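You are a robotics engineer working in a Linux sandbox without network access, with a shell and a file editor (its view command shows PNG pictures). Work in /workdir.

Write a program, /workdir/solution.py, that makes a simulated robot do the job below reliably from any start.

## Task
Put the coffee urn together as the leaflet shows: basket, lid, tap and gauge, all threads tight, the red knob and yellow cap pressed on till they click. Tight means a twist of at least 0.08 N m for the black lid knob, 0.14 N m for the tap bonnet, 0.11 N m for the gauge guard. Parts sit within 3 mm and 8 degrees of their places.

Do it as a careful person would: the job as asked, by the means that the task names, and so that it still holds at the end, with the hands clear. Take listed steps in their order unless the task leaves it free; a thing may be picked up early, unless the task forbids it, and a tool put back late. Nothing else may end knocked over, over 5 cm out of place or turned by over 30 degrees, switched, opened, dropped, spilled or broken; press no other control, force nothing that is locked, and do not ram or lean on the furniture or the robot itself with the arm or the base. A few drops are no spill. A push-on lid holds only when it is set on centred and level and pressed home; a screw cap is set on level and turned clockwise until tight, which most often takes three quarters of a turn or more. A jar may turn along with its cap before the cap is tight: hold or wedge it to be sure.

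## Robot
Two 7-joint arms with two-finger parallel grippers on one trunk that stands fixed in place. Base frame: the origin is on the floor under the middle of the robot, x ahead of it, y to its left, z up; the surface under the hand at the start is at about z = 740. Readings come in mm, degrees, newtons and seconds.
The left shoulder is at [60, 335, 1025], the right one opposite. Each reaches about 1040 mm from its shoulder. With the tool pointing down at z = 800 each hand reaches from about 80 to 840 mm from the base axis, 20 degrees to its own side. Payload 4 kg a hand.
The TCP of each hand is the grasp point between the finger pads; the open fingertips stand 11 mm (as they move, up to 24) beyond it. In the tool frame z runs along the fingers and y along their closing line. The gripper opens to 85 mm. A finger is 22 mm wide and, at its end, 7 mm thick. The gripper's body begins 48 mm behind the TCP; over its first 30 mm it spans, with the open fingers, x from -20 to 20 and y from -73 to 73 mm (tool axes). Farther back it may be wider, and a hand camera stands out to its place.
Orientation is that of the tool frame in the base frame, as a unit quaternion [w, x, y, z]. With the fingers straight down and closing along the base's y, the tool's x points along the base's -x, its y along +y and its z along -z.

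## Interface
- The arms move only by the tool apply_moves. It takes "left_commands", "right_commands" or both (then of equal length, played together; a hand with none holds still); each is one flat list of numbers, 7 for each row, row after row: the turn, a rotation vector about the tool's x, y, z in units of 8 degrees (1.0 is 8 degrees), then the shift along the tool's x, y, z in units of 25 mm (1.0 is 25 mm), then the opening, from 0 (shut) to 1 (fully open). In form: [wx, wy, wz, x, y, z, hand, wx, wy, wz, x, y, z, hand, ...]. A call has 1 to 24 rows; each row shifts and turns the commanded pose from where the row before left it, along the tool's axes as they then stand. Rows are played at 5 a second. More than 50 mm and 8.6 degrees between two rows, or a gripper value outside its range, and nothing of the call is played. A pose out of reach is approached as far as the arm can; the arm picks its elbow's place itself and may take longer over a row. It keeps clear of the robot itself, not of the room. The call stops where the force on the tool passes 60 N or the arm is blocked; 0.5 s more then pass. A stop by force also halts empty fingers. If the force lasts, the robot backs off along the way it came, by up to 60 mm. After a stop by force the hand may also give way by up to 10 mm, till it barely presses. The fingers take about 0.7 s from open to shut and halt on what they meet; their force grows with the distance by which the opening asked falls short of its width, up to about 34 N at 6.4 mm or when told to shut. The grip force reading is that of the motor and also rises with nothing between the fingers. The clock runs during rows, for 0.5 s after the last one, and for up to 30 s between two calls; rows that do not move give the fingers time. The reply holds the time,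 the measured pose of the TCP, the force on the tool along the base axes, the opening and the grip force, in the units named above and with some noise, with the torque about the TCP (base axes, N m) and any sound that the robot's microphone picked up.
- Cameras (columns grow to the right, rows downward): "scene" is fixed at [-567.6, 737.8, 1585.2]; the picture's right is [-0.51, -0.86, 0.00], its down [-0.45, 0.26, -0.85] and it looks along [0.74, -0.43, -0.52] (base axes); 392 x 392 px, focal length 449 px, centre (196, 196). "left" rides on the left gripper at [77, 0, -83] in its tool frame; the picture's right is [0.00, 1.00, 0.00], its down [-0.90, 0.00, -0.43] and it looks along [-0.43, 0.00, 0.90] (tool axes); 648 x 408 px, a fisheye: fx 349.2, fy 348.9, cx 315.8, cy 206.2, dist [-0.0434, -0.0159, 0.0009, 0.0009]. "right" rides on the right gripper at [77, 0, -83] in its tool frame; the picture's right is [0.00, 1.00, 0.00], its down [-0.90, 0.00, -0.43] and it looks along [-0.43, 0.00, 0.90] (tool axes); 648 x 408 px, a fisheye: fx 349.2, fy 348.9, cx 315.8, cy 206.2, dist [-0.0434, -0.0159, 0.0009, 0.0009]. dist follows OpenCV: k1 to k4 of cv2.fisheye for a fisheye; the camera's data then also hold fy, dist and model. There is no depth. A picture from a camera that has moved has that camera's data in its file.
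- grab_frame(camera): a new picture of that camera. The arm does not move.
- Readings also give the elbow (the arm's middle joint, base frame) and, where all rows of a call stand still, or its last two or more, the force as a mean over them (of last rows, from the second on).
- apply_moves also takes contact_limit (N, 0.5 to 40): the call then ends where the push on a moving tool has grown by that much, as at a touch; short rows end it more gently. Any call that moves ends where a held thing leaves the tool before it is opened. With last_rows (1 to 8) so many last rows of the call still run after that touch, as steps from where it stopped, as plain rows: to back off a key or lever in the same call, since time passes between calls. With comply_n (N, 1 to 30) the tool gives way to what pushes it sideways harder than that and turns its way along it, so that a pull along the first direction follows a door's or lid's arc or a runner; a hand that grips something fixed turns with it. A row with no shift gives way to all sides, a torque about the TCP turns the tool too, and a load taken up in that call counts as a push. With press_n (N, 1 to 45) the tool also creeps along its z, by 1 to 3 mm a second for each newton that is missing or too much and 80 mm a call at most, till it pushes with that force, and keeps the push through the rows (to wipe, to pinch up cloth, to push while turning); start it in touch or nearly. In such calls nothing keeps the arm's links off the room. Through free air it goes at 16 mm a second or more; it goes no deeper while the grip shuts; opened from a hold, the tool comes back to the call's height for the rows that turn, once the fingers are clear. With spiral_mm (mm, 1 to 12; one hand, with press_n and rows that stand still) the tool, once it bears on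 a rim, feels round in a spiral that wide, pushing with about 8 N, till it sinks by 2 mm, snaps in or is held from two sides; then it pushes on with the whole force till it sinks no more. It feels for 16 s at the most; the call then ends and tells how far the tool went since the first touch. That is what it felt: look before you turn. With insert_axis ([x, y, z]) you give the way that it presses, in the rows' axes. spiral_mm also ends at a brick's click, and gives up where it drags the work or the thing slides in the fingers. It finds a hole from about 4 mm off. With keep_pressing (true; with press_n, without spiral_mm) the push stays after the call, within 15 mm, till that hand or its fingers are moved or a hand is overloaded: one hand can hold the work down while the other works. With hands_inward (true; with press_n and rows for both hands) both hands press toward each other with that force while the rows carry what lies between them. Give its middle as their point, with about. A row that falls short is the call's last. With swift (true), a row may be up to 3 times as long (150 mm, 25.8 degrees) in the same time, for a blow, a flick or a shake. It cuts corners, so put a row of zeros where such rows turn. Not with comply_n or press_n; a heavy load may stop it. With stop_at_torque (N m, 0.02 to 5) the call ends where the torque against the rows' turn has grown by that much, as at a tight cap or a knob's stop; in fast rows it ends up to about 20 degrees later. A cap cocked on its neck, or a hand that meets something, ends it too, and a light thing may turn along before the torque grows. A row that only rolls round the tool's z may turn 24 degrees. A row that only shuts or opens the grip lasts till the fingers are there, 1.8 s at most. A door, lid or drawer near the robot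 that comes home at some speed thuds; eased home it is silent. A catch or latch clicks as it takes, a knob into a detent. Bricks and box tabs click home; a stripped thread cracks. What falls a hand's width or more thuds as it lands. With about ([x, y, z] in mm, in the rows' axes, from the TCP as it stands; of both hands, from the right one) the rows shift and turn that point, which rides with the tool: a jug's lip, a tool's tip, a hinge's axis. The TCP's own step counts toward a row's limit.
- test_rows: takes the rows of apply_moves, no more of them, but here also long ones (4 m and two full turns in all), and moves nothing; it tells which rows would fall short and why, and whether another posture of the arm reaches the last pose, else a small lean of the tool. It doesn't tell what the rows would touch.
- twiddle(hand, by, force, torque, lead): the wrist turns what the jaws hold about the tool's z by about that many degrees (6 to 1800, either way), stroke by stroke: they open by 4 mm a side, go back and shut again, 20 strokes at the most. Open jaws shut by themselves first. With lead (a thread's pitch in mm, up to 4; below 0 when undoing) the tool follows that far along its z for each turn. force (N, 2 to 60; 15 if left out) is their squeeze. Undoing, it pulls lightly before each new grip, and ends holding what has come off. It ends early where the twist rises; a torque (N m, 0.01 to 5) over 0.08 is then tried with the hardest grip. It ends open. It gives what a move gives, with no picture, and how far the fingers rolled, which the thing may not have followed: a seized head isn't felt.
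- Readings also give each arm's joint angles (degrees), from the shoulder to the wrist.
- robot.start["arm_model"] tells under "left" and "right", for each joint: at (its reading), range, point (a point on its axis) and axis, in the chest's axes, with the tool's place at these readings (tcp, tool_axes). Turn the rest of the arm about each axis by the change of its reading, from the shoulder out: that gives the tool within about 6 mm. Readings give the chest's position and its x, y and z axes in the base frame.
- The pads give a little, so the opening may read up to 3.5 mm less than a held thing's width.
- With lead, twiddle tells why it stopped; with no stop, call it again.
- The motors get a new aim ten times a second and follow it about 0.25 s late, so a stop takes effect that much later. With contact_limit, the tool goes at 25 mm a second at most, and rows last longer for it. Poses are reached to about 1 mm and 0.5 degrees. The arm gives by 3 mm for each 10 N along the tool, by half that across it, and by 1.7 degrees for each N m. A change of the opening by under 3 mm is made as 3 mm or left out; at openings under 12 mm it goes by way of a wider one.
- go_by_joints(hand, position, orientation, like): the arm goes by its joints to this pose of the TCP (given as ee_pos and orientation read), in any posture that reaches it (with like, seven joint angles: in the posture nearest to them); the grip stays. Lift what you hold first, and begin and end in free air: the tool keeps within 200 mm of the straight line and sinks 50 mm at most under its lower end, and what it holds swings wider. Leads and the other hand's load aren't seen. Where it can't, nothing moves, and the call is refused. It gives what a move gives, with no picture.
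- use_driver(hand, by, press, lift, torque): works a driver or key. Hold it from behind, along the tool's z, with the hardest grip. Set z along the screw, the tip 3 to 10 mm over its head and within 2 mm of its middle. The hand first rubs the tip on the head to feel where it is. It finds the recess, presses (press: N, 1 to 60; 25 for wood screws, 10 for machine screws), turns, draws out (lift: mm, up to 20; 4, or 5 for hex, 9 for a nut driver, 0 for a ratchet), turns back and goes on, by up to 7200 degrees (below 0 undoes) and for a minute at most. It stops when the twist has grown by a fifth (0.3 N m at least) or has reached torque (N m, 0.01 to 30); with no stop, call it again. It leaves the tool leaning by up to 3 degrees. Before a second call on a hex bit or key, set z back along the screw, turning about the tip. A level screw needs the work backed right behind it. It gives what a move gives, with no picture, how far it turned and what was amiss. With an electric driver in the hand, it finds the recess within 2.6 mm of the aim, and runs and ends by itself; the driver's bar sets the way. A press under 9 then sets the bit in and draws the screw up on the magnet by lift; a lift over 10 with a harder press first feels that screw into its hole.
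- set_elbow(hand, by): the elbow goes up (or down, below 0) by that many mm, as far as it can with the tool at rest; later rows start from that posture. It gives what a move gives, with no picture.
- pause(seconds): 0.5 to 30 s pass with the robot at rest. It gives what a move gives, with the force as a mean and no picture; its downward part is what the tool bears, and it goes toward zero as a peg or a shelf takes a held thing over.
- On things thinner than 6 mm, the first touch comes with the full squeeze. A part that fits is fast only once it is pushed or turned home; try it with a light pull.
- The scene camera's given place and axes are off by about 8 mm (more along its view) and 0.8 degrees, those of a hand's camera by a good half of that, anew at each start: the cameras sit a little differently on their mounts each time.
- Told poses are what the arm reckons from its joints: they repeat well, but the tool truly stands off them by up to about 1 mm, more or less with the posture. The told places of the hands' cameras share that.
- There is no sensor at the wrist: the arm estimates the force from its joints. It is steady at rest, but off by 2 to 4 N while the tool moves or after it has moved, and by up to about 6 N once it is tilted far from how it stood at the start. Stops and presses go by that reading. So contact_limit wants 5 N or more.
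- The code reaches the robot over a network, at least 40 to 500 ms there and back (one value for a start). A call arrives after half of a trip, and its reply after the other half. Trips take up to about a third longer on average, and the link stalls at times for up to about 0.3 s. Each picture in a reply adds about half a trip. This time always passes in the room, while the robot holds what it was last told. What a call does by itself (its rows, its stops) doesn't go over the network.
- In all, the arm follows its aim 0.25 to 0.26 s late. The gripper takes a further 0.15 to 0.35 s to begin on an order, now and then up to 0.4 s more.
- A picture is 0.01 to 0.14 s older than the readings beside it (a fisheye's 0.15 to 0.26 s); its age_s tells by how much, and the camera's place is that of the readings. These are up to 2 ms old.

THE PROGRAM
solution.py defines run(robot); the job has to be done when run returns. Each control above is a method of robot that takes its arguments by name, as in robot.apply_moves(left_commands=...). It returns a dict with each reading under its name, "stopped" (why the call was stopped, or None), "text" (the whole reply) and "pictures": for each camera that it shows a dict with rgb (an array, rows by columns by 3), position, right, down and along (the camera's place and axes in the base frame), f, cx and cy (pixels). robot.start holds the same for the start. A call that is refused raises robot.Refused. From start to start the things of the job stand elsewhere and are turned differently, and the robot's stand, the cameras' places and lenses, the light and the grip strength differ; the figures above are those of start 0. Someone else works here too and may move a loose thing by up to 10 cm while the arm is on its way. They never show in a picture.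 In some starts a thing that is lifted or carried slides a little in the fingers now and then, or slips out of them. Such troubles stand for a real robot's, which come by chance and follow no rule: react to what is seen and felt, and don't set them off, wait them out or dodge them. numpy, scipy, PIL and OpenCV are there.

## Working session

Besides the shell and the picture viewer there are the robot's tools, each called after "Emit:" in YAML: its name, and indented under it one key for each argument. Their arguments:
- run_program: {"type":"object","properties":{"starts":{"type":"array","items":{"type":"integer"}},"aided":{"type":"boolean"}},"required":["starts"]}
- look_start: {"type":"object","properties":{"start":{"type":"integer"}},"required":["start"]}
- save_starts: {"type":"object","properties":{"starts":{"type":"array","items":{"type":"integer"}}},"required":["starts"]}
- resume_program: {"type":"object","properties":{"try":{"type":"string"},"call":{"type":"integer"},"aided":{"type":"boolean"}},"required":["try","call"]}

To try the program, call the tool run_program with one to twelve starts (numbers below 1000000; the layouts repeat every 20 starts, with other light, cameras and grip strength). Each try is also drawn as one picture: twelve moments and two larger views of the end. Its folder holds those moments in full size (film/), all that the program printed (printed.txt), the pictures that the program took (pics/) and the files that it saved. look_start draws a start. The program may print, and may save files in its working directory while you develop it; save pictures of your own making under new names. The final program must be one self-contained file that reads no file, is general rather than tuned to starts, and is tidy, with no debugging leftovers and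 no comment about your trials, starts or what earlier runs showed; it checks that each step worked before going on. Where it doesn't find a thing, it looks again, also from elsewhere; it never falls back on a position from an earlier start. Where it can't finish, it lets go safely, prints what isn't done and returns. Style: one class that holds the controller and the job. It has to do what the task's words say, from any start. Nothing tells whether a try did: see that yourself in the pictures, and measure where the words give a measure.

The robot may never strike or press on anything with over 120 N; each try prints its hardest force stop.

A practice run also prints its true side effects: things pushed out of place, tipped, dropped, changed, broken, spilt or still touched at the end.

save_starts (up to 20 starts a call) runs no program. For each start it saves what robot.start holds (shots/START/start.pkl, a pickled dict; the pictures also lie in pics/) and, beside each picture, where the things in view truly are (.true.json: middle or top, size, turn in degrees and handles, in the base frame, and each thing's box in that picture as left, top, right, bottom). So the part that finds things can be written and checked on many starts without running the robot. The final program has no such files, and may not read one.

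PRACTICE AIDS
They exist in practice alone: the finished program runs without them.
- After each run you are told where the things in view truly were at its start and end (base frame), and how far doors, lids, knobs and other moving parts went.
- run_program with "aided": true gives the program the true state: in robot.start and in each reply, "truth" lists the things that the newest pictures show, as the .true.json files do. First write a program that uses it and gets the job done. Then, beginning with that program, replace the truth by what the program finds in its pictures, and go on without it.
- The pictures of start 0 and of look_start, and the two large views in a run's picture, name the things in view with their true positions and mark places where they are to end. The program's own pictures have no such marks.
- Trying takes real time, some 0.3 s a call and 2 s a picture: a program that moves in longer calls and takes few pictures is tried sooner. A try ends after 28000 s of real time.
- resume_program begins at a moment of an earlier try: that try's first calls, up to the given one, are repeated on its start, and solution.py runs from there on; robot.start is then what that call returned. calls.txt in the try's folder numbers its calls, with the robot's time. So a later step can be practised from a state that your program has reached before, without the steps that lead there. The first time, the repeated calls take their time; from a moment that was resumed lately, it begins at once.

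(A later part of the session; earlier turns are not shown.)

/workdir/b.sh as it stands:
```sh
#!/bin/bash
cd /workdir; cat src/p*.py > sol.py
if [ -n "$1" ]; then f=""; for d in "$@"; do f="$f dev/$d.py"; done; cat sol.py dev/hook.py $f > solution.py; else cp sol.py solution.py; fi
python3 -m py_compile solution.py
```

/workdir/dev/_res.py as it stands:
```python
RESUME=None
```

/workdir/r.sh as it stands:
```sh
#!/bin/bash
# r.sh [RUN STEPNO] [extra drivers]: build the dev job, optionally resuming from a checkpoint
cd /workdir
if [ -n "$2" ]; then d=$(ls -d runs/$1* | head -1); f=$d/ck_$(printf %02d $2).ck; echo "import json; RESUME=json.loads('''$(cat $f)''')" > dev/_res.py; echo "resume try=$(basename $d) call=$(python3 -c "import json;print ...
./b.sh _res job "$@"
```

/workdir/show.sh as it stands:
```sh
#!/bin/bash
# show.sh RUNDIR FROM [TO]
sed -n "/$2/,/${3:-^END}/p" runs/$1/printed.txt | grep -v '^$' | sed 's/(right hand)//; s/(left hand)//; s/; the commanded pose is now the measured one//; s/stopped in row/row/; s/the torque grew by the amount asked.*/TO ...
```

Emit:
run_program:
  starts: [86,88,89]
  aided: true

```text
start 86: the program ran to its end; ended at 331 s after 149 calls; force stops 0; side effects: none; picture: runs/036_start86/film.png
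truly, at the start (base frame, mm): coffee urn body middle [455.0, -24.0, 847.0], turned -90.0 degrees; pump tube middle [541.0, 173.0, 827.0], turned -97.0 degrees; wide basket spring middle [425.0, -241.0, 756.0], turned -90.0 degrees; coffee basket middle [365.0, 221.0, 769.0], turned -97.0 degrees; mesh filter middle [379.0, 364.0, 756.0], turned -97.0 degrees; water spreader middle [515.0, -276.0, 753.0], turned -90.0 degrees; urn lid middle [537.0, 318.0, 766.0], turned -97.0 degrees; seat cup middle [315.0, -241.0, 754.0], turned -90.0 degrees; tap stem middle [315.0, -306.0, 776.0], turned -90.0 degrees; narrow tap spring middle [237.0, -474.0, 746.0], turned -89.0 degrees; gauge seal middle [402.0, -517.0, 744.0], turned 31.0 degrees; gauge tube middle [540.0, -381.0, 807.0], turned -90.0 degrees; black lid knob middle [498.0, -416.0, 759.0], turned -17.0 degrees; tap bonnet middle [390.0, -301.0, 756.0], turned -90.0 degrees; red tap knob middle [385.0, -366.0, 760.0], turned -90.0 degrees; gauge guard middle [520.0, -535.0, 753.0], turned -148.0 degrees
truly, at the end (base frame, mm): coffee urn body middle [455.0, -24.0, 847.0], turned -90.0 degrees; pump tube middle [541.0, 173.0, 827.0], turned -97.0 degrees; wide basket spring middle [425.0, -241.0, 756.0], turned -90.0 degrees; coffee basket middle [365.0, 221.0, 769.0], turned -97.0 degrees; mesh filter middle [379.0, 364.0, 756.0], turned -97.0 degrees; water spreader middle [515.0, -276.0, 753.0], turned -90.0 degrees; urn lid middle [537.0, 318.0, 766.0], turned -97.0 degrees; seat cup middle [315.0, -241.0, 754.0], turned -90.0 degrees; tap stem middle [315.0, -306.0, 776.0], turned -90.0 degrees; narrow tap spring middle [620.0, -197.0, 750.0], turned 28.0 degrees; gauge seal middle [402.0, -517.0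, 744.0], turned 31.0 degrees; gauge tube middle [540.0, -381.0, 807.0], turned -90.0 degrees; black lid knob middle [498.0, -416.0, 759.0], turned -17.0 degrees; tap bonnet middle [390.0, -301.0, 756.0], turned -90.0 degrees; red tap knob middle [385.0, -366.0, 760.0], turned -90.0 degrees; gauge guard middle [619.0, -122.0, 805.0], turned 135.0 degrees

start 88: the program ran to its end; ended at 229 s after 112 calls; force stops 0; side effects: none; picture: runs/036_start88/film.png
truly, at the start (base frame, mm): coffee urn body middle [497.0, -50.0, 847.0], turned -87.0 degrees; pump tube middle [625.0, 183.0, 827.0], turned -92.0 degrees; wide basket spring middle [525.0, -241.0, 756.0], turned -90.0 degrees; coffee basket middle [446.0, 216.0, 769.0], turned -92.0 degrees; mesh filter middle [448.0, 360.0, 756.0], turned -92.0 degrees; water spreader middle [615.0, -276.0, 753.0], turned -90.0 degrees; urn lid middle [609.0, 327.0, 766.0], turned -92.0 degrees; seat cup middle [415.0, -241.0, 754.0], turned -90.0 degrees; tap stem middle [415.0, -306.0, 776.0], turned -90.0 degrees; narrow tap spring middle [458.0, -541.0, 750.0], turned 39.0 degrees; gauge seal middle [516.0, -450.0, 749.0], turned -23.0 degrees; gauge tube middle [640.0, -381.0, 807.0], turned -90.0 degrees; black lid knob middle [559.0, -393.0, 759.0], turned -172.0 degrees; tap bonnet middle [490.0, -301.0, 756.0], turned -90.0 degrees; red tap knob middle [485.0, -366.0, 760.0], turned -90.0 degrees; gauge guard middle [632.0, -533.0, 753.0], turned -3.0 degrees
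truly, at the end (base frame, mm): coffee urn body middle [497.0, -50.0, 847.0], turned -87.0 degrees; pump tube middle [625.0, 183.0, 827.0], turned -92.0 degrees; wide basket spring middle [525.0, -241.0, 756.0], turned -90.0 degrees; coffee basket middle [446.0, 216.0, 769.0], turned -92.0 degrees; mesh filter middle [448.0, 360.0, 756.0], turned -92.0 degrees; water spreader middle [615.0, -276.0, 753.0], turned -90.0 degrees; urn lid middle [609.0, 327.0, 766.0], turned -92.0 degrees; seat cup middle [415.0, -241.0, 754.0], turned -90.0 degrees; tap stem middle [415.0, -306.0, 776.0], turned -90.0 degrees; narrow tap spring middle [458.0, -541.0, 750.0], turned 39.0 degrees; gauge seal middle [516.0, -450.0, 749.0], turned -23.0 degrees; gauge tube middle [640.0, -381.0, 807.0], turned -90.0 degrees; black lid knob middle [559.0, -393.0, 759.0], turned -172.0 degrees; tap bonnet middle [490.0, -301.0, 756.0], turned -90.0 degrees; red tap knob middle [485.0, -366.0, 760.0], turned -90.0 degrees; gauge guard middle [658.0, -145.0, 805.0], turned 86.0 degrees

start 89: the program ran to its end; ended at 209 s after 107 calls; force stops 0; side effects: none; picture: runs/036_start89/film.png
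truly, at the start (base frame, mm): coffee urn body middle [475.0, -41.0, 847.0], turned -77.0 degrees; pump tube middle [617.0, 181.0, 827.0], turned -89.0 degrees; wide basket spring middle [525.0, -241.0, 756.0], turned -90.0 degrees; coffee basket middle [436.0, 204.0, 769.0], turned -89.0 degrees; mesh filter middle [429.0, 348.0, 756.0], turned -89.0 degrees; water spreader middle [615.0, -276.0, 753.0], turned -90.0 degrees; urn lid middle [592.0, 324.0, 766.0], turned -89.0 degrees; seat cup middle [415.0, -241.0, 754.0], turned -90.0 degrees; tap stem middle [415.0, -306.0, 776.0], turned -90.0 degrees; narrow tap spring middle [391.0, -517.0, 750.0], turned -1.0 degrees; gauge seal middle [398.0, -388.0, 749.0], turned -61.0 degrees; gauge tube middle [640.0, -381.0, 807.0], turned -90.0 degrees; black lid knob middle [676.0, -532.0, 754.0], turned -26.0 degrees; tap bonnet middle [490.0, -301.0, 756.0], turned -90.0 degrees; red tap knob middle [485.0, -366.0, 760.0], turned -90.0 degrees; gauge guard middle [615.0, -418.0, 760.0], turned 46.0 degrees
truly, at the end (base frame, mm): coffee urn body middle [475.0, -41.0, 847.0], turned -77.0 degrees; pump tube middle [617.0, 181.0, 827.0], turned -89.0 degrees; wide basket spring middle [524.0, -241.0, 756.0], turned -90.0 degrees; coffee basket middle [436.0, 204.0, 769.0], turned -89.0 degrees; mesh filter middle [429.0, 348.0, 756.0], turned -89.0 degrees; water spreader middle [614.0, -276.0, 753.0], turned -90.0 degrees; urn lid middle [592.0, 324.0, 766.0], turned -89.0 degrees; seat cup middle [414.0, -240.0, 754.0], turned -90.0 degrees; tap stem middle [414.0, -305.0, 776.0], turned -90.0 degrees; narrow tap spring middle [391.0, -517.0, 750.0], turned -1.0 degrees; gauge seal middle [397.0, -387.0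, 749.0], turned -61.0 degrees; gauge tube middle [639.0, -381.0, 807.0], turned -90.0 degrees; black lid knob middle [676.0, -532.0, 754.0], turned -26.0 degrees; tap bonnet middle [489.0, -301.0, 756.0], turned -90.0 degrees; red tap knob middle [484.0, -366.0, 760.0], turned -90.0 degrees; gauge guard middle [638.0, -132.0, 805.0], turned 121.0 degrees
```

```bash
cd /workdir; for s in 86 88 89; do echo "### $s"; W=150 ./show.sh 036_start$s '^== ' | grep -v '^ shut\|^ lifted\|^ survey\|^ grip \|INHAND\|^ held\|^ found'; done
```

```text
### 86
== narrow tap spring
 confirm [0.8, -0.02]
 grips [367, 242, 222, 228, 228, 222, 430, 227, 227, 430, 0, 435, 435, 0]
 hover narrow tap spring [ 247.61 -473.28 746.8 ] 0.67 [ 0. -0.22 0. ] 3.003532376202578 20
 down [ 0.17 0.97 -0.2 ] t=135.3 r [ 245.7 -471.9 767.7] hd 2.8 F [-0.5 0.5 0.3] Tz -0.15 w 29.7 0.0 
 set down 10.09 [ 649.69 -270.78 751.82] [-0.99 -0.11 -0. ] 6.215125864405922 [-2.17 19.88 0. ]
 confirm [0.88, 0.05]
 grips [0, 492, 0, 260, 260, 0, 0, 260, 260, 0, 4, 258, 258, 4]
 pitched [ 621.89 -274.19 809.33] [13.9, 49.2, 12.9, 132.5, 8.3, -56.6, -11.8] swivel -8
 hover narrow tap spring [ 649.22 -270.54 746.8 ] 0.88 [0.09 0.54 0. ] 6.523005187366837 -55.0
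 down [-0.29 -0.51 0.17] t=172.8 r [ 621.7 -274.3 764.5] hd 6.8 F [ 1.2 -0.4 2.2] Tz 0.13 w 27.9 0.1 
 set down 4.0 [ 600. -146.84 745. ] [-0. -0. 1.] -100.78 [34.6 -6.59 0. ]
 pitched [ 596.69 -164.22 795.21] [-11.7, 50.6, -16.9, 94.2, -38.2, 36.9, -68.0] swivel 14
 confirm [0.61]
 grips [0, 2, 11, 59]
 hover narrow tap spring [ 600.08 -145.73 740. ] 0.64 [ 0.23 -0.18 0. ] 0.0 0.0
 down [-0.78 -0.47 -0.29] t=214.7 r [ 599.3 -146.2 772.8] hd 0.0 F [-0.2 -0.3 -0.2] Tz 0.02 w 27.9 0.1 
TAKEN
 set down 4.0 [ 620. -196.82 745.01] [ 0. -0. 1.] -76.14077838473564 [ 0. -0. 0.]
== gauge guard
 confirm [0.64, 0.32, -0.03]
 grips [416, 72, 11, 1, 15, 26, 146, 41, 25]
 hover gauge guard [ 574.62 -498.75 755.13] 0.62 [-0.06 -0.46 0. ] -147.21351140381122 15.0
 down [ 0.18 -0.17 -0.05] t=259.2 r [ 494. -550.4 767.4] hd -147.1 F [1.8 1. 1. ] Tz 0.08 w 36.3 0.1 
 set down 4.0 [ 660. -171.84 745. ] [-0. -0. 1.] 15.213045046360866 [ 20.24 -74.43 0. ]
 pitched [ 644.94 -175.93 876.63] [3.2, 58.3, -14.3, 131.7, 1.4, -85.8, 12.6] swivel 14
 confirm [0.75, -0.03, -0.05]
 grips [0, 0, 0, 0]
 hover gauge guard [ 661.76 -171.81 740. ] 0.56 [0.49 0.65 0. ] 0.0 0.0
 down [-0.46 -0.39 -0.22] t=303.8 r [ 661.3 -172.2 878.7] hd 0.1 F [1.1 1.2 0. ] Tz 0.13 w 37.6 0.1 
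TAKEN
 set down 4.0 [ 619.95 -121.71 745.03] [ 0. -0. 1.] -69.16075406596381 [ 0. -0. 0.]
END
### 88
== gauge guard
 confirm [0.63, 0.25, -0.04]
 grips [708, 306, 62, 214, 6, 233, 6, 171, 213]
 hover gauge guard [ 568.85 -530.29 755.13] 0.54 [1.69 0.42 0. ] 357.0915219071221 0
 down [0.41 0.28 0.38] t=120.0 r [ 660.8 -534.4 765.8] hd -2.9 F [-0.3 -0.3 0.8] Tz -0.01 w 36.1 0.1 
 set down 4.0 [679.19 -58.33 760.28] [ 0.32 -0.95 -0.04] -71.46188352444278 [ 0. -0. 0.]
 confirm [0.72, 0.28]
 grips [139, 4, 2, 4, 2, 8, 6, 4, 2]
 hover gauge guard [682.57 -56.58 755.13] 0.56 [-0.33 -0.3 0. ] -71.91119402872128 25.0
 down [-1.06 0.23 -0.53] t=161.3 r [ 712.3 -150.5 767.3] hd -72.5 F [-1.6 0.9 0.2] Tz 0.09 w 37.5 0.1 
 set down 7.0079551936131335 [ 740. -270.39 745. ] [-0. -0. 1.] 5.428026756715514 [ 6.33 -66.62 0. ]
 pitched [ 724.48 -271.86 879.41] [11.9, 48.3, 10.5, 119.6, 4.5, -54.9, -9.8] swivel -7
 confirm [0.69, 0.04]
 grips [8, 0, 1, 2]
 hover gauge guard [ 741.54 -269.02 740. ] 0.53 [0.18 0.49 0. ] 0.0 0.0
 down [ 0.56 -0.18 0.68] t=201.0 r [ 742.1 -269.2 879.6] hd 0.1 F [-0.8 -0.5 1.3] Tz 0.06 w 37.5 0.0 
TAKEN
 set down 4.0 [ 660. -145.39 745. ] [-0. 0. 1.] -72.46220132425267 [ 0. -0. 0.]
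END
### 89
== gauge guard
 confirm [0.45, -0.07, -0.05]
 grips [373, 6, 6, 37, 11, 139, 72, 73, 6]
 hover gauge guard [ 596.48 -354.52 760.13] 0.30 [-1.22 1.01 0. ] -73.01692025592183 25.0
 down [ 1.56 -0.73 19.77] t=123.5 r [ 628.2 -451. 792.6] hd -72.7 F [-0.9 0.8 1.2] Tz -0.07 w 36.4 0.0 row 5 : TOUCH
SETBACK something is in the fingers' way at the gauge guard
 confirm [0.34, -0.04, -0.06]
 grips [389, 22, 23, 70, 61, 152, 99, 98, 23]
 hover gauge guard [ 596.16 -355.23 760.13] 0.23 [-0.43 0.87 0. ] -73.5566860633253 25.0
 down [-1.1 -0.22 -0.73] t=144.8 r [ 616. -425.8 772.1] hd -73.3 F [-1.1 -0.2 0.1] Tz 0.12 w 36.4 0.1 
 set down 6.282095708506904 [ 720. -182.42 745. ] [-0. -0. 1.] 13.016942765730464 [ 15.11 -65.35 0. ]
 pitched [ 705.89 -185.68 853.25] [8.6, 52.2, -5.1, 119.6, -0.8, -58.7, 4.6] swivel 5
 confirm [0.77, 0.01]
 grips [5, 0, 0, 0]
 hover gauge guard [ 720.89 -182.63 740. ] 0.59 [0.08 0.07 0. ] 0.0 0.0
 down [-0.49 0.13 0.38] t=182.6 r [ 720.4 -182.5 879.3] hd 0.1 F [-1. -0.1 0.4] Tz 0.13 w 35.6 0.0 
TAKEN
 set down 4.0 [ 640. -132.42 745. ] [ 0. -0. 1.] -70.74 [ 0. -0. 0.]
END
```

```bash
cd /workdir && ./r.sh && cp -r src tmp/src_037
```

```text
(no output)
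```

Emit:
run_program:
  starts: [100,103,106,108,109,110,112,114,115,116,118,119]
  aided: true

```text
start 100: the program ran to its end; ended at 1156 s after 665 calls; force stops 0; side effects: none; picture: runs/037_start100/film.png
truly, at the start (base frame, mm): coffee urn body middle [485.0, 113.0, 847.0], turned -103.0 degrees; pump tube middle [552.0, 340.0, 827.0], turned -92.0 degrees; wide basket spring middle [475.0, -91.0, 756.0], turned -90.0 degrees; coffee basket middle [373.0, 372.0, 769.0], turned -92.0 degrees; mesh filter middle [374.0, 516.0, 756.0], turned -92.0 degrees; water spreader middle [565.0, -126.0, 753.0], turned -90.0 degrees; urn lid middle [536.0, 484.0, 766.0], turned -92.0 degrees; seat cup middle [365.0, -91.0, 754.0], turned -90.0 degrees; tap stem middle [365.0, -156.0, 776.0], turned -90.0 degrees; narrow tap spring middle [419.0, -320.0, 755.0], turned -80.0 degrees; gauge seal middle [374.0, -261.0, 749.0], turned 39.0 degrees; gauge tube middle [590.0, -231.0, 807.0], turned -90.0 degrees; black lid knob middle [614.0, -379.0, 754.0], turned -124.0 degrees; tap bonnet middle [440.0, -151.0, 756.0], turned -90.0 degrees; red tap knob middle [435.0, -216.0, 760.0], turned -90.0 degrees; gauge guard middle [544.0, -407.0, 752.0], turned -57.0 degrees
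truly, at the end (base frame, mm): coffee urn body middle [521.0, 93.0, 847.0], turned 57.0 degrees; urn lid middle [491.0, 113.0, 967.0], turned -133.0 degrees; seat cup middle [604.0, 38.0, 821.0], turned -166.0 degrees; tap stem middle [605.0, 38.0, 849.0], turned -124.0 degrees; narrow tap spring middle [605.0, 38.0, 843.0], turned -108.0 degrees; gauge seal middle [512.0, -2.0, 816.0], turned -12.0 degrees; gauge tube middle [513.0, -3.0, 883.0], turned -122.0 degrees; black lid knob middle [491.0, 113.0, 991.0], turned -61.0 degrees; tap bonnet middle [605.0, 38.0, 847.0], turned -152.0 degrees; red tap knob middle [605.0, 38.0, 883.0], turned -137.0 degrees; gauge guard middle [512.0, -3.0, 887.0], turned -102.0 degrees; gauge cap middle [512.0, -3.0, 956.0], turned 160.0 degrees; urn lid tray middle [466.0, 437.0, 746.0], turned -92.0 degrees; urn tap tray middle [475.0, -191.0, 755.0], turned -90.0 degrees

start 103: the program ran to its end; ended at 1342 s after 785 calls; force stops 0; side effects: none; picture: runs/037_start103/film.png
truly, at the start (base frame, mm): coffee urn body middle [580.0, 12.0, 847.0], turned -8.0 degrees; pump tube middle [690.0, 227.0, 827.0], turned -91.0 degrees; wide basket spring middle [575.0, -191.0, 756.0], turned -90.0 degrees; coffee basket middle [510.0, 254.0, 769.0], turned -91.0 degrees; mesh filter middle [507.0, 398.0, 756.0], turned -91.0 degrees; water spreader middle [665.0, -226.0, 753.0], turned -90.0 degrees; urn lid middle [669.0, 370.0, 766.0], turned -91.0 degrees; seat cup middle [465.0, -191.0, 754.0], turned -90.0 degrees; tap stem middle [465.0, -256.0, 776.0], turned -90.0 degrees; narrow tap spring middle [572.0, -478.0, 750.0], turned 162.0 degrees; gauge seal middle [500.0, -396.0, 749.0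], turned 59.0 degrees; gauge tube middle [690.0, -331.0, 807.0], turned -90.0 degrees; black lid knob middle [693.0, -476.0, 754.0], turned -39.0 degrees; tap bonnet middle [540.0, -251.0, 756.0], turned -90.0 degrees; red tap knob middle [535.0, -316.0, 760.0], turned -90.0 degrees; gauge guard middle [690.0, -391.0, 810.0], turned -90.0 degrees
truly, at the end (base frame, mm): coffee urn body middle [528.0, 31.0, 847.0], turned 60.0 degrees; urn lid middle [496.0, 49.0, 967.0], turned -124.0 degrees; tap stem middle [614.0, -19.0, 849.0], turned -120.0 degrees; gauge seal middle [525.0, -65.0, 816.0], turned -1.0 degrees; gauge tube middle [534.0, -125.0, 755.0], turned -173.0 degrees; black lid knob middle [496.0, 49.0, 991.0], turned 32.0 degrees; tap bonnet middle [614.0, -19.0, 847.0], turned -154.0 degrees; red tap knob middle [614.0, -19.0, 883.0], turned -105.0 degrees; gauge guard middle [620.0, -224.0, 810.0], turned -102.0 degrees; gauge cap middle [417.0, -496.0, 750.0], turned 70.0 degrees; urn tap tray middle [575.0, -290.0, 755.0], turned -90.0 degrees; urn lid tray middle [601.0, 321.0, 746.0], turned -91.0 degrees

start 106: the program ran to its end; ended at 1681 s after 986 calls; force stops 0; side effects: none; picture: runs/037_start106/film.png
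truly, at the start (base frame, mm): coffee urn body middle [455.0, -24.0, 847.0], turned -90.0 degrees; pump tube middle [541.0, 173.0, 827.0], turned -97.0 degrees; wide basket spring middle [425.0, -241.0, 756.0], turned -90.0 degrees; coffee basket middle [365.0, 221.0, 769.0], turned -97.0 degrees; mesh filter middle [379.0, 364.0, 756.0], turned -97.0 degrees; water spreader middle [515.0, -276.0, 753.0], turned -90.0 degrees; urn lid middle [537.0, 318.0, 766.0], turned -97.0 degrees; seat cup middle [315.0, -241.0, 754.0], turned -90.0 degrees; tap stem middle [315.0, -306.0, 776.0], turned -90.0 degrees; narrow tap spring middle [237.0, -474.0, 746.0], turned -89.0 degrees; gauge seal middle [402.0, -517.0, 744.0], turned 31.0 degrees; gauge tube middle [540.0, -381.0, 807.0], turned -90.0 degrees; black lid knob middle [498.0, -416.0, 759.0], turned -17.0 degrees; tap bonnet middle [390.0, -301.0, 756.0], turned -90.0 degrees; red tap knob middle [385.0, -366.0, 760.0], turned -90.0 degrees; gauge guard middle [520.0, -534.0, 753.0], turned -148.0 degrees
truly, at the end (base frame, mm): coffee urn body middle [529.0, -39.0, 847.0], turned 59.0 degrees; urn lid middle [499.0, -20.0, 967.0], turned 111.0 degrees; tap stem middle [615.0, -89.0, 849.0], turned -121.0 degrees; gauge seal middle [524.0, -134.0, 817.0], turned -56.0 degrees; gauge tube middle [623.0, -147.0, 746.0], turned -102.0 degrees; black lid knob middle [499.0, -20.0, 991.0], turned -90.0 degrees; tap bonnet middle [614.0, -90.0, 847.0], turned -119.0 degrees; red tap knob middle [615.0, -89.0, 883.0], turned -121.0 degrees; gauge guard middle [640.0, -277.0, 805.0], turned 28.0 degrees; gauge cap middle [362.0, -469.0, 754.0], turned -136.0 degrees; urn tap tray middle [425.0, -341.0, 755.0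], turned -90.0 degrees; urn lid tray middle [463.0, 277.0, 746.0], turned -97.0 degrees

start 108: the program ran to its end; ended at 1093 s after 653 calls; force stops 0; side effects: none; picture: runs/037_start108/film.png
truly, at the start (base frame, mm): coffee urn body middle [497.0, -50.0, 847.0], turned -87.0 degrees; pump tube middle [625.0, 183.0, 827.0], turned -92.0 degrees; wide basket spring middle [525.0, -241.0, 756.0], turned -90.0 degrees; coffee basket middle [446.0, 216.0, 769.0], turned -92.0 degrees; mesh filter middle [448.0, 360.0, 756.0], turned -92.0 degrees; water spreader middle [615.0, -276.0, 753.0], turned -90.0 degrees; urn lid middle [609.0, 327.0, 766.0], turned -92.0 degrees; seat cup middle [415.0, -241.0, 754.0], turned -90.0 degrees; tap stem middle [415.0, -306.0, 776.0], turned -90.0 degrees; narrow tap spring middle [458.0, -541.0, 750.0], turned 39.0 degrees; gauge seal middle [516.0, -450.0, 749.0], turned -23.0 degrees; gauge tube middle [640.0, -381.0, 807.0], turned -90.0 degrees; black lid knob middle [559.0, -393.0, 759.0], turned -172.0 degrees; tap bonnet middle [490.0, -301.0, 756.0], turned -90.0 degrees; red tap knob middle [485.0, -366.0, 760.0], turned -90.0 degrees; gauge guard middle [632.0, -533.0, 753.0], turned -3.0 degrees
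truly, at the end (base frame, mm): coffee urn body middle [530.0, -65.0, 847.0], turned 60.0 degrees; urn lid middle [500.0, -47.0, 967.0], turned -148.0 degrees; seat cup middle [616.0, -116.0, 821.0], turned -142.0 degrees; tap stem middle [616.0, -116.0, 849.0], turned -117.0 degrees; narrow tap spring middle [616.0, -117.0, 843.0], turned 10.0 degrees; gauge seal middle [525.0, -161.0, 830.0], turned -103.0 degrees; gauge tube middle [640.0, -380.0, 807.0], turned -90.0 degrees; black lid knob middle [500.0, -47.0, 991.0], turned -109.0 degrees; tap bonnet middle [616.0, -116.0, 847.0], turned -143.0 degrees; red tap knob middle [616.0, -116.0, 883.0], turned -120.0 degrees; gauge guard middle [632.0, -533.0, 753.0], turned -3.0 degrees; gauge cap middle [401.0, -542.0, 750.0], turned -29.0 degrees; urn tap tray middle [525.0, -340.0, 755.0], turned -90.0 degrees; urn lid tray middle [539.0, 280.0, 746.0], turned -92.0 degrees

start 109: the program ran to its end; ended at 1265 s after 729 calls; force stops 0; side effects: none; picture: runs/037_start109/film.png
truly, at the start (base frame, mm): coffee urn body middle [475.0, -41.0, 847.0], turned -77.0 degrees; pump tube middle [617.0, 181.0, 827.0], turned -89.0 degrees; wide basket spring middle [525.0, -241.0, 756.0], turned -90.0 degrees; coffee basket middle [436.0, 204.0, 769.0], turned -89.0 degrees; mesh filter middle [429.0, 348.0, 756.0], turned -89.0 degrees; water spreader middle [615.0, -276.0, 753.0], turned -90.0 degrees; urn lid middle [592.0, 324.0, 766.0], turned -89.0 degrees; seat cup middle [415.0, -241.0, 754.0], turned -90.0 degrees; tap stem middle [415.0, -306.0, 776.0], turned -90.0 degrees; narrow tap spring middle [391.0, -517.0, 750.0], turned -1.0 degrees; gauge seal middle [398.0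, -388.0, 749.0], turned -61.0 degrees; gauge tube middle [640.0, -381.0, 807.0], turned -90.0 degrees; black lid knob middle [676.0, -532.0, 754.0], turned -26.0 degrees; tap bonnet middle [490.0, -301.0, 756.0], turned -90.0 degrees; red tap knob middle [485.0, -366.0, 760.0], turned -90.0 degrees; gauge guard middle [615.0, -418.0, 760.0], turned 46.0 degrees
truly, at the end (base frame, mm): coffee urn body middle [538.0, -42.0, 847.0], turned 62.0 degrees; urn lid middle [508.0, -24.0, 967.0], turned -145.0 degrees; seat cup middle [626.0, -89.0, 821.0], turned -95.0 degrees; tap stem middle [626.0, -89.0, 849.0], turned -117.0 degrees; narrow tap spring middle [626.0, -89.0, 843.0], turned 10.0 degrees; gauge seal middle [538.0, -138.0, 816.0], turned -145.0 degrees; gauge tube middle [538.0, -139.0, 883.0], turned -164.0 degrees; black lid knob middle [508.0, -24.0, 991.0], turned -8.0 degrees; tap bonnet middle [626.0, -89.0, 847.0], turned -149.0 degrees; red tap knob middle [626.0, -89.0, 883.0], turned -103.0 degrees; gauge guard middle [538.0, -138.0, 887.0], turned 139.0 degrees; gauge cap middle [538.0, -138.0, 956.0], turned -110.0 degrees; urn tap tray middle [525.0, -341.0, 755.0], turned -90.0 degrees; urn lid tray middle [525.0, 273.0, 746.0], turned -89.0 degrees

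start 110: the program ran to its end; ended at 586 s after 389 calls; force stops 0; side effects: cu lid on the floor; picture: runs/037_start110/film.png
truly, at the start (base frame, mm): coffee urn body middle [649.0, -45.0, 847.0], turned -77.0 degrees; pump tube middle [698.0, 166.0, 827.0], turned -97.0 degrees; wide basket spring middle [625.0, -241.0, 756.0], turned -90.0 degrees; coffee basket middle [522.0, 213.0, 769.0], turned -97.0 degrees; mesh filter middle [535.0, 357.0, 756.0], turned -97.0 degrees; water spreader middle [715.0, -276.0, 753.0], turned -90.0 degrees; urn lid middle [693.0, 311.0, 766.0], turned -97.0 degrees; seat cup middle [515.0, -241.0, 754.0], turned -90.0 degrees; tap stem middle [515.0, -306.0, 776.0], turned -90.0 degrees; narrow tap spring middle [492.0, -529.0, 750.0], turned 53.0 degrees; gauge seal middle [526.0, -403.0, 749.0], turned -117.0 degrees; gauge tube middle [740.0, -381.0, 807.0], turned -90.0 degrees; black lid knob middle [675.0, -471.0, 759.0], turned 24.0 degrees; tap bonnet middle [590.0, -301.0, 756.0], turned -90.0 degrees; red tap knob middle [585.0, -366.0, 760.0], turned -90.0 degrees; gauge guard middle [771.0, -425.0, 810.0], turned -133.0 degrees
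truly, at the end (base frame, mm): coffee urn body middle [528.0, -51.0, 847.0], turned 60.0 degrees; pump tube middle [498.0, -34.0, 868.0], turned -138.0 degrees; coffee basket middle [497.0, -34.0, 911.0], turned -140.0 degrees; water spreader middle [498.0, -33.0, 943.0], turned -55.0 degrees; urn lid middle [139.0, 242.0, 24.0], turned -113.0 degrees; seat cup middle [515.0, -241.0, 754.0], turned -90.0 degrees; tap stem middle [515.0, -306.0, 776.0], turned -90.0 degrees; narrow tap spring middle [492.0, -529.0, 750.0], turned 53.0 degrees; gauge seal middle [526.0, -403.0, 749.0], turned -117.0 degrees; gauge tube middle [740.0, -381.0, 807.0], turned -90.0 degrees; black lid knob middle [675.0, -471.0, 759.0], turned 24.0 degrees; tap bonnet middle [590.0, -301.0, 756.0], turned -90.0 degrees; red tap knob middle [585.0, -366.0, 760.0], turned -90.0 degrees; gauge guard middle [771.0, -425.0, 810.0], turned -133.0 degrees; gauge cap middle [536.0, -529.0, 750.0], turned 89.0 degrees; urn tap tray middle [625.0, -341.0, 755.0], turned -90.0 degrees

start 112: the program ran to its end; ended at 1593 s after 787 calls; force stops 0; side effects: none; picture: runs/037_start112/film.png
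truly, at the start (base frame, mm): coffee urn body middle [433.0, 5.0, 847.0], turned -99.0 degrees; pump tube middle [594.0, 244.0, 827.0], turned -92.0 degrees; wide basket spring middle [475.0, -191.0, 756.0], turned -90.0 degrees; coffee basket middle [415.0, 276.0, 769.0], turned -92.0 degrees; mesh filter middle [416.0, 420.0, 756.0], turned -92.0 degrees; water spreader middle [565.0, -226.0, 753.0], turned -90.0 degrees; urn lid middle [586.0, 376.0, 766.0], turned 86.0 degrees; seat cup middle [365.0, -191.0, 754.0], turned -90.0 degrees; tap stem middle [365.0, -256.0, 776.0], turned -90.0 degrees; narrow tap spring middle [321.0, -333.0, 755.0], turned -149.0 degrees; gauge seal middle [450.0, -472.0, 744.0], turned -21.0 degrees; gauge tube middle [590.0, -331.0, 807.0], turned -90.0 degrees; black lid knob middle [515.0, -346.0, 759.0], turned -10.0 degrees; tap bonnet middle [440.0, -251.0, 756.0], turned -90.0 degrees; red tap knob middle [435.0, -316.0, 760.0], turned -90.0 degrees; gauge guard middle [537.0, -386.0, 758.0], turned 30.0 degrees
truly, at the end (base frame, mm): coffee urn body middle [527.0, -17.0, 847.0], turned 59.0 degrees; urn lid middle [496.0, 1.0, 967.0], turned 52.0 degrees; seat cup middle [613.0, -67.0, 821.0], turned -140.0 degrees; tap stem middle [613.0, -68.0, 849.0], turned -135.0 degrees; narrow tap spring middle [613.0, -68.0, 843.0], turned 172.0 degrees; gauge seal middle [522.0, -113.0, 816.0], turned -145.0 degrees; gauge tube middle [522.0, -112.0, 883.0], turned 173.0 degrees; black lid knob middle [496.0, 1.0, 991.0], turned 80.0 degrees; tap bonnet middle [613.0, -68.0, 847.0], turned -145.0 degrees; red tap knob middle [613.0, -68.0, 883.0], turned -120.0 degrees; gauge guard middle [522.0, -112.0, 887.0], turned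 125.0 degrees; gauge cap middle [522.0, -112.0, 956.0], turned -113.0 degrees; urn lid tray middle [507.0, 340.0, 746.0], turned -92.0 degrees; urn tap tray middle [480.0, -293.0, 755.0], turned -89.0 degrees

start 114: the program ran to its end; ended at 1798 s after 866 calls; force stops 0; side effects: none; picture: runs/037_start114/film.png
truly, at the start (base frame, mm): coffee urn body middle [497.0, 1.0, 847.0], turned 170.0 degrees; pump tube middle [561.0, 212.0, 827.0], turned -100.0 degrees; wide basket spring middle [475.0, -191.0, 756.0], turned -90.0 degrees; coffee basket middle [389.0, 269.0, 769.0], turned -100.0 degrees; mesh filter middle [409.0, 412.0, 756.0], turned -100.0 degrees; water spreader middle [565.0, -226.0, 753.0], turned -90.0 degrees; urn lid middle [565.0, 357.0, 766.0], turned -100.0 degrees; seat cup middle [365.0, -191.0, 754.0], turned -90.0 degrees; tap stem middle [365.0, -256.0, 776.0], turned -90.0 degrees; narrow tap spring middle [456.0, -492.0, 750.0], turned 150.0 degrees; gauge seal middle [301.0, -404.0, 744.0], turned -3.0 degrees; gauge tube middle [590.0, -331.0, 807.0], turned -90.0 degrees; black lid knob middle [617.0, -463.0, 754.0], turned -65.0 degrees; tap bonnet middle [440.0, -251.0, 756.0], turned -90.0 degrees; red tap knob middle [435.0, -316.0, 760.0], turned -90.0 degrees; gauge guard middle [546.0, -470.0, 805.0], turned -2.0 degrees
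truly, at the end (base frame, mm): coffee urn body middle [522.0, -52.0, 847.0], turned 60.0 degrees; urn lid middle [491.0, -34.0, 967.0], turned -150.0 degrees; seat cup middle [608.0, -102.0, 821.0], turned -101.0 degrees; tap stem middle [608.0, -103.0, 849.0], turned -133.0 degrees; narrow tap spring middle [609.0, -103.0, 843.0], turned 152.0 degrees; gauge seal middle [301.0, -404.0, 744.0], turned -3.0 degrees; gauge tube middle [590.0, -331.0, 807.0], turned -90.0 degrees; black lid knob middle [491.0, -34.0, 991.0], turned -7.0 degrees; tap bonnet middle [608.0, -102.0, 847.0], turned -149.0 degrees; red tap knob middle [608.0, -103.0, 884.0], turned -119.0 degrees; gauge guard middle [546.0, -470.0, 805.0], turned -2.0 degrees; gauge cap middle [441.0, -409.0, 754.0], turned 11.0 degrees; urn lid tray middle [489.0, 320.0, 746.0], turned -100.0 degrees; urn tap tray middle [475.0, -291.0, 755.0], turned -90.0 degrees

start 115: the program ran to its end; ended at 1779 s after 1014 calls; force stops 0; side effects: none; picture: runs/037_start115/film.png
truly, at the start (base frame, mm): coffee urn body middle [639.0, 9.0, 847.0], turned -179.0 degrees; pump tube middle [713.0, 210.0, 827.0], turned -95.0 degrees; wide basket spring middle [625.0, -191.0, 756.0], turned -90.0 degrees; coffee basket middle [536.0, 252.0, 769.0], turned -95.0 degrees; mesh filter middle [545.0, 395.0, 756.0], turned -95.0 degrees; water spreader middle [715.0, -226.0, 753.0], turned -90.0 degrees; urn lid middle [705.0, 354.0, 766.0], turned -95.0 degrees; seat cup middle [515.0, -191.0, 754.0], turned -90.0 degrees; tap stem middle [515.0, -256.0, 776.0], turned -90.0 degrees; narrow tap spring middle [557.0, -459.0, 746.0], turned -179.0 degrees; gauge seal middle [622.0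, -494.0, 744.0], turned 73.0 degrees; gauge tube middle [740.0, -331.0, 807.0], turned -90.0 degrees; black lid knob middle [673.0, -346.0, 759.0], turned 23.0 degrees; tap bonnet middle [590.0, -251.0, 756.0], turned -90.0 degrees; red tap knob middle [585.0, -316.0, 760.0], turned -90.0 degrees; gauge guard middle [770.0, -406.0, 810.0], turned -157.0 degrees
truly, at the end (base frame, mm): coffee urn body middle [527.0, -44.0, 847.0], turned 62.0 degrees; urn lid middle [496.0, -27.0, 967.0], turned -134.0 degrees; seat cup middle [615.0, -90.0, 821.0], turned -106.0 degrees; tap stem middle [615.0, -90.0, 849.0], turned -118.0 degrees; narrow tap spring middle [615.0, -90.0, 843.0], turned -178.0 degrees; gauge seal middle [527.0, -140.0, 818.0], turned -11.0 degrees; gauge tube middle [527.0, -140.0, 884.0], turned 169.0 degrees; black lid knob middle [496.0, -27.0, 991.0], turned 6.0 degrees; tap bonnet middle [615.0, -90.0, 847.0], turned -145.0 degrees; red tap knob middle [615.0, -90.0, 883.0], turned -118.0 degrees; gauge guard middle [527.0, -140.0, 887.0], turned 65.0 degrees; gauge cap middle [527.0, -140.0, 956.0], turned 117.0 degrees; urn lid tray middle [632.0, 311.0, 746.0], turned -95.0 degrees; urn tap tray middle [625.0, -291.0, 755.0], turned -90.0 degrees

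start 116: the program ran to its end; ended at 1476 s after 828 calls; force stops 0; side effects: none; picture: runs/037_start116/film.png
truly, at the start (base frame, mm): coffee urn body middle [692.0, 4.0, 847.0], turned 94.0 degrees; pump tube middle [732.0, 224.0, 827.0], turned -91.0 degrees; wide basket spring middle [625.0, -191.0, 756.0], turned -90.0 degrees; coffee basket middle [552.0, 252.0, 769.0], turned -91.0 degrees; mesh filter middle [550.0, 396.0, 756.0], turned -91.0 degrees; water spreader middle [715.0, -226.0, 753.0], turned -90.0 degrees; urn lid middle [713.0, 367.0, 766.0], turned -91.0 degrees; seat cup middle [515.0, -191.0, 754.0], turned -90.0 degrees; tap stem middle [515.0, -256.0, 776.0], turned -90.0 degrees; narrow tap spring middle [472.0, -397.0, 755.0], turned -109.0 degrees; gauge seal middle [521.0, -421.0, 749.0], turned -102.0 degrees; gauge tube middle [740.0, -331.0, 807.0], turned -90.0 degrees; black lid knob middle [687.0, -354.0, 759.0], turned -139.0 degrees; tap bonnet middle [590.0, -251.0, 756.0], turned -90.0 degrees; red tap knob middle [585.0, -316.0, 760.0], turned -90.0 degrees; gauge guard middle [740.0, -391.0, 810.0], turned -90.0 degrees
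truly, at the end (base frame, mm): coffee urn body middle [526.0, -15.0, 847.0], turned 62.0 degrees; urn lid middle [495.0, 2.0, 967.0], turned 165.0 degrees; seat cup middle [613.0, -63.0, 821.0], turned -132.0 degrees; tap stem middle [613.0, -63.0, 849.0], turned -119.0 degrees; narrow tap spring middle [614.0, -63.0, 843.0], turned 142.0 degrees; gauge seal middle [522.0, -423.0, 749.0], turned -84.0 degrees; gauge tube middle [741.0, -330.0, 807.0], turned -90.0 degrees; black lid knob middle [495.0, 2.0, 991.0], turned -159.0 degrees; tap bonnet middle [613.0, -63.0, 847.0], turned -148.0 degrees; red tap knob middle [613.0, -63.0, 884.0], turned -118.0 degrees; gauge guard middle [742.0, -389.0, 810.0], turned -90.0 degrees; gauge cap middle [534.0, -379.0, 754.0], turned 123.0 degrees; urn tap tray middle [626.0, -290.0, 755.0], turned -90.0 degrees; urn lid tray middle [644.0, 319.0, 746.0], turned -91.0 degrees

start 118: the program ran to its end; ended at 1645 s after 751 calls; force stops 0; side effects: none; picture: runs/037_start118/film.png
truly, at the start (base frame, mm): coffee urn body middle [587.0, 25.0, 847.0], turned -179.0 degrees; pump tube middle [634.0, 237.0, 827.0], turned -84.0 degrees; wide basket spring middle [539.0, -188.0, 756.0], turned -90.0 degrees; coffee basket middle [453.0, 245.0, 769.0], turned -84.0 degrees; mesh filter middle [434.0, 388.0, 756.0], turned -84.0 degrees; water spreader middle [629.0, -222.0, 753.0], turned -90.0 degrees; urn lid middle [599.0, 378.0, 766.0], turned -84.0 degrees; seat cup middle [429.0, -188.0, 754.0], turned -90.0 degrees; tap stem middle [429.0, -253.0, 776.0], turned -90.0 degrees; narrow tap spring middle [484.0, -349.0, 755.0], turned -31.0 degrees; gauge seal middle [509.0, -490.0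, 744.0], turned -97.0 degrees; gauge tube middle [655.0, -327.0, 807.0], turned -90.0 degrees; black lid knob middle [609.0, -382.0, 759.0], turned -18.0 degrees; tap bonnet middle [504.0, -248.0, 756.0], turned -90.0 degrees; red tap knob middle [500.0, -313.0, 760.0], turned -90.0 degrees; gauge guard middle [612.0, -475.0, 753.0], turned 15.0 degrees
truly, at the end (base frame, mm): coffee urn body middle [523.0, -23.0, 847.0], turned 61.0 degrees; urn lid middle [492.0, -6.0, 967.0], turned -137.0 degrees; seat cup middle [610.0, -70.0, 821.0], turned -140.0 degrees; tap stem middle [611.0, -71.0, 849.0], turned -117.0 degrees; narrow tap spring middle [611.0, -71.0, 843.0], turned -117.0 degrees; gauge seal middle [522.0, -118.0, 819.0], turned -169.0 degrees; gauge tube middle [520.0, -119.0, 886.0], turned -149.0 degrees; black lid knob middle [492.0, -6.0, 991.0], turned 6.0 degrees; tap bonnet middle [610.0, -71.0, 847.0], turned -148.0 degrees; red tap knob middle [611.0, -71.0, 883.0], turned -118.0 degrees; gauge guard middle [725.0, -242.0, 752.0], turned -174.0 degrees; gauge cap middle [470.0, -407.0, 754.0], turned -123.0 degrees; urn lid tray middle [536.0, 321.0, 746.0], turned -84.0 degrees; urn tap tray middle [540.0, -288.0, 755.0], turned -90.0 degrees

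start 119: the program ran to its end; ended at 1634 s after 828 calls; force stops 0; side effects: none; picture: runs/037_start119/film.png
truly, at the start (base frame, mm): coffee urn body middle [490.0, 17.0, 847.0], turned -81.0 degrees; pump tube middle [640.0, 239.0, 827.0], turned -86.0 degrees; wide basket spring middle [525.0, -191.0, 756.0], turned -90.0 degrees; coffee basket middle [459.0, 251.0, 769.0], turned -86.0 degrees; mesh filter middle [443.0, 395.0, 756.0], turned -86.0 degrees; water spreader middle [615.0, -226.0, 753.0], turned -90.0 degrees; urn lid middle [608.0, 380.0, 766.0], turned -86.0 degrees; seat cup middle [415.0, -191.0, 754.0], turned -90.0 degrees; tap stem middle [415.0, -256.0, 776.0], turned -90.0 degrees; narrow tap spring middle [480.0, -364.0, 755.0], turned -137.0 degrees; gauge seal middle [394.0, -470.0, 744.0], turned 48.0 degrees; gauge tube middle [640.0, -331.0, 807.0], turned -90.0 degrees; black lid knob middle [663.0, -415.0, 759.0], turned 170.0 degrees; tap bonnet middle [490.0, -251.0, 756.0], turned -90.0 degrees; red tap knob middle [485.0, -316.0, 760.0], turned -90.0 degrees; gauge guard middle [563.0, -478.0, 753.0], turned 157.0 degrees
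truly, at the end (base frame, mm): coffee urn body middle [529.0, 7.0, 847.0], turned 63.0 degrees; urn lid middle [498.0, 24.0, 967.0], turned -129.0 degrees; seat cup middle [618.0, -39.0, 821.0], turned -136.0 degrees; tap stem middle [618.0, -39.0, 849.0], turned -134.0 degrees; narrow tap spring middle [618.0, -39.0, 843.0], turned -95.0 degrees; gauge seal middle [530.0, -89.0, 817.0], turned -26.0 degrees; gauge tube middle [530.0, -90.0, 883.0], turned -158.0 degrees; black lid knob middle [498.0, 24.0, 991.0], turned -137.0 degrees; tap bonnet middle [618.0, -39.0, 847.0], turned -140.0 degrees; red tap knob middle [618.0, -39.0, 883.0], turned -117.0 degrees; gauge guard middle [530.0, -89.0, 887.0], turned 38.0 degrees; gauge cap middle [530.0, -89.0, 956.0], turned 48.0 degrees; urn lid tray middle [544.0, 326.0, 746.0], turned -86.0 degrees; urn tap tray middle [525.0, -291.0, 755.0], turned -90.0 degrees
```

```bash
cd /workdir; for s in 100 103 106 108 109 110 112 114 115 116 118 119; do echo "### $s"; grep -E "again|UNFIN|^END|ADOPTED|STOP|NOT SEATED|sunk|HEARD.*thud" runs/037_start$s/printed.txt | sed 's/; trying again//; s/; the commanded pose.*one//' | cut -c1-130 | uniq -c | cut -c6- | head -24; done
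```

```text
### 100
 1       STOP stopped in row 2 (right hand): the held thing left the tool 876.3 w 38.0 8.4
 1 gauge seal: the gauge seal did not come up
 1    sunk 0.26 [ 1.32 -6.08 28.5 ]
 1 END t 1156.0 fitted 16
### 103
 1    sunk 0.31 [ 0.89 -6.33 28.5 ]
 1 gauge guard: the gauge tube is not where it was
 1       HEARD thud t 952.7
 1 gauge guard: the gauge tube is not where it was
 1 gauge guard: the gauge guard is not on its thread
 1    NOT SEATED gauge guard [497.0, -169.0, 761.0] tilt 89 z[740.0, 782.0] want 821.5
 1 gauge guard: something is in the fingers' way at the gauge guard
 1    ADOPTED
 4 gauge guard: the gauge tube is not where it was
 1 UNFINISHED the gauge guard could not be fitted
 1 END t 1342.3 fitted 14
### 106
 1       STOP stopped in row 2 (right hand): the held thing left the tool 678.6 w 38.1 16.4
 1       STOP stopped in row 1 (right hand): the held thing left the tool 680.4 w 38.1 16.4
 1    sunk 0.49 [ 0.74 -4.34 28.5 ]
 1 gauge tube: the gauge tube does not go into its place
 1    NOT SEATED gauge tube [621.0, -177.0, 802.0] tilt 1 z[740.0, 864.0] want 821
 1 gauge tube: the gauge tube does not go into its place
 1    NOT SEATED gauge tube [640.0, -428.0, 802.0] tilt 0 z[740.0, 864.0] want 821
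 1 gauge guard: the gauge guard does not go into its place
 1    NOT SEATED gauge guard [640.0, -431.0, 805.0] tilt 0 z[740.0, 871.0] want 821.5
 7 gauge guard: the gauge tube is not where it was
 1 UNFINISHED the gauge guard could not be fitted
 1 END t 1681.1 fitted 14
### 108
 1    sunk 0.58 [-0.53 -3.22 28.5 ]
 1 gauge seal: the gauge seal is not between the fingers
 1    sunk 0.81 [-0.35  0.21 28.5 ]
 1 gauge seal: the gauge seal is not between the fingers
 1    sunk 0.82 [-0.97 -0.06 28.5 ]
 1 gauge seal: the gauge seal is not between the fingers
 1    sunk 0.79 [-1.61 -0.05 28.5 ]
 1 gauge seal: the gauge seal is not between the fingers
 1    sunk 0.81 [-1.57 -0.53 28.5 ]
 1 gauge seal: the gauge seal is not between the fingers
 1    sunk 0.78 [-1.13  0.13 28.5 ]
 1 gauge seal: the gauge seal is not between the fingers
 1    sunk 0.8 [-1.26 -0.27 28.5 ]
 1 gauge seal: the gauge seal is not between the fingers
 1    sunk 0.77 [-1.82 -0.42 28.5 ]
 1 gauge seal: the gauge seal is not between the fingers
 1 UNFINISHED the gauge seal could not be fitted
 1 END t 1092.5 fitted 12
### 109
 1       STOP stopped in row 2 (right hand): the held thing left the tool 114.2 w 4.5 0.0
 1       STOP stopped in row 7 (left hand): the held thing left the tool 456.6 w 0.0 36.1
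 1       HEARD thud t 456.6
 1 urn lid: the left arm was stopped on its way (stopped in row 7 (left hand): the held thing left the tool)
 1       STOP stopped in row 2 (right hand): the held thing left the tool 643.8 w 38.1 14.8
 1 narrow tap spring: the narrow tap spring is no longer where it was seen
 1    sunk 0.35 [ 1.99 -5.96 28.5 ]
 1 gauge guard: something is in the fingers' way at the gauge guard
 1 END t 1265.4 fitted 16
### 110
 1       STOP stopped in row 6 (right hand): the held thing left the tool 393.1 w 40.4 0.0
 1 water spreader: the right arm was stopped on its way (stopped in row 6 (right hand): the held thing left the tool)
 1       STOP stopped in row 18 (left hand): the held thing left the tool 453.1 w 0.0 36.0
 1       HEARD thud t 453.1
 1 urn lid: the left arm was stopped on its way (stopped in row 18 (left hand): the held thing left the tool)
 1       HEARD thud t 454.0
 1 UNFINISHED the urn lid is not to be found
 1 END t 586.2 fitted 5
### 112
 1    sunk 0.29 [ 0.65 -5.82 28.5 ]
 1 gauge guard: something is in the fingers' way at the gauge guard
 7 gauge cap: something is in the fingers' way at the gauge cap
 1 END t 1593.0 fitted 16
### 114
 1       STOP stopped in row 4 (left hand): the held thing left the tool 415.5 w 0.0 33.3
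 1 mesh filter: the mesh filter did not come up
 7 gauge seal: something is in the fingers' way at the gauge seal
 1 UNFINISHED the gauge seal is not to be found
 1 END t 1797.9 fitted 12
### 115
 1 seat cup: the seat cup is not between the fingers
 1    sunk 0.6 [ 0.47 -3.93 28.5 ]
 1 gauge tube: the gauge tube does not go into its place
 1    NOT SEATED gauge tube [619.0, -350.0, 807.0] tilt 1 z[745.0, 869.0] want 821
 1 gauge tube: the gauge tube does not go into its place
 1    NOT SEATED gauge tube [618.0, -227.0, 807.0] tilt 1 z[745.0, 869.0] want 821
 1 gauge tube: the gauge tube does not go into its place
 1    NOT SEATED gauge tube [638.0, -379.0, 807.0] tilt 0 z[745.0, 869.0] want 821
 1 gauge tube: the gauge tube does not go into its place
 1    NOT SEATED gauge tube [660.0, -352.0, 807.0] tilt 0 z[745.0, 869.0] want 821
 1 END t 1779.1 fitted 16
### 116
 4 gauge seal: the gauge seal is not between the fingers
 1       STOP stopped in row 3 (right hand): the held thing left the tool 989.5 w 0.0 7.9
 1 gauge seal: the gauge seal did not come up
 3 gauge seal: the gauge seal is not between the fingers
 1 UNFINISHED the gauge seal could not be fitted
 1 END t 1476.3 fitted 12
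### 118
 1    ADOPTED
 1    sunk 0.59 [ 1.08 -4.22 28.5 ]
 1       STOP stopped in row 7 (right hand): the held thing left the tool 1296.3 w 38.1 0.0
 1       HEARD thud t 1296.3
 1 gauge guard: the right arm was stopped on its way (stopped in row 7 (right hand): the held thing left the tool)
 7 gauge guard: something is in the fingers' way at the gauge guard
 1 UNFINISHED the gauge guard could not be fitted
 1 END t 1644.6 fitted 14
### 119
 1       STOP stopped in row 5 (right hand): the held thing left the tool 468.1 w 40.0 0.0
 1 water spreader: the right arm was stopped on its way (stopped in row 5 (right hand): the held thing left the tool)
 1    sunk 0.85 [ 0.8  -1.07 28.5 ]
 1 gauge seal: the gauge seal has not sunk in
 1    sunk 0.5 [ 0.61 -5.28 28.5 ]
 1 gauge guard: the gauge guard does not go into its place
 1    NOT SEATED gauge guard [601.0, -385.0, 811.0] tilt 0 z[745.0, 876.0] want 821.5
 1 END t 1634.0 fitted 16
```

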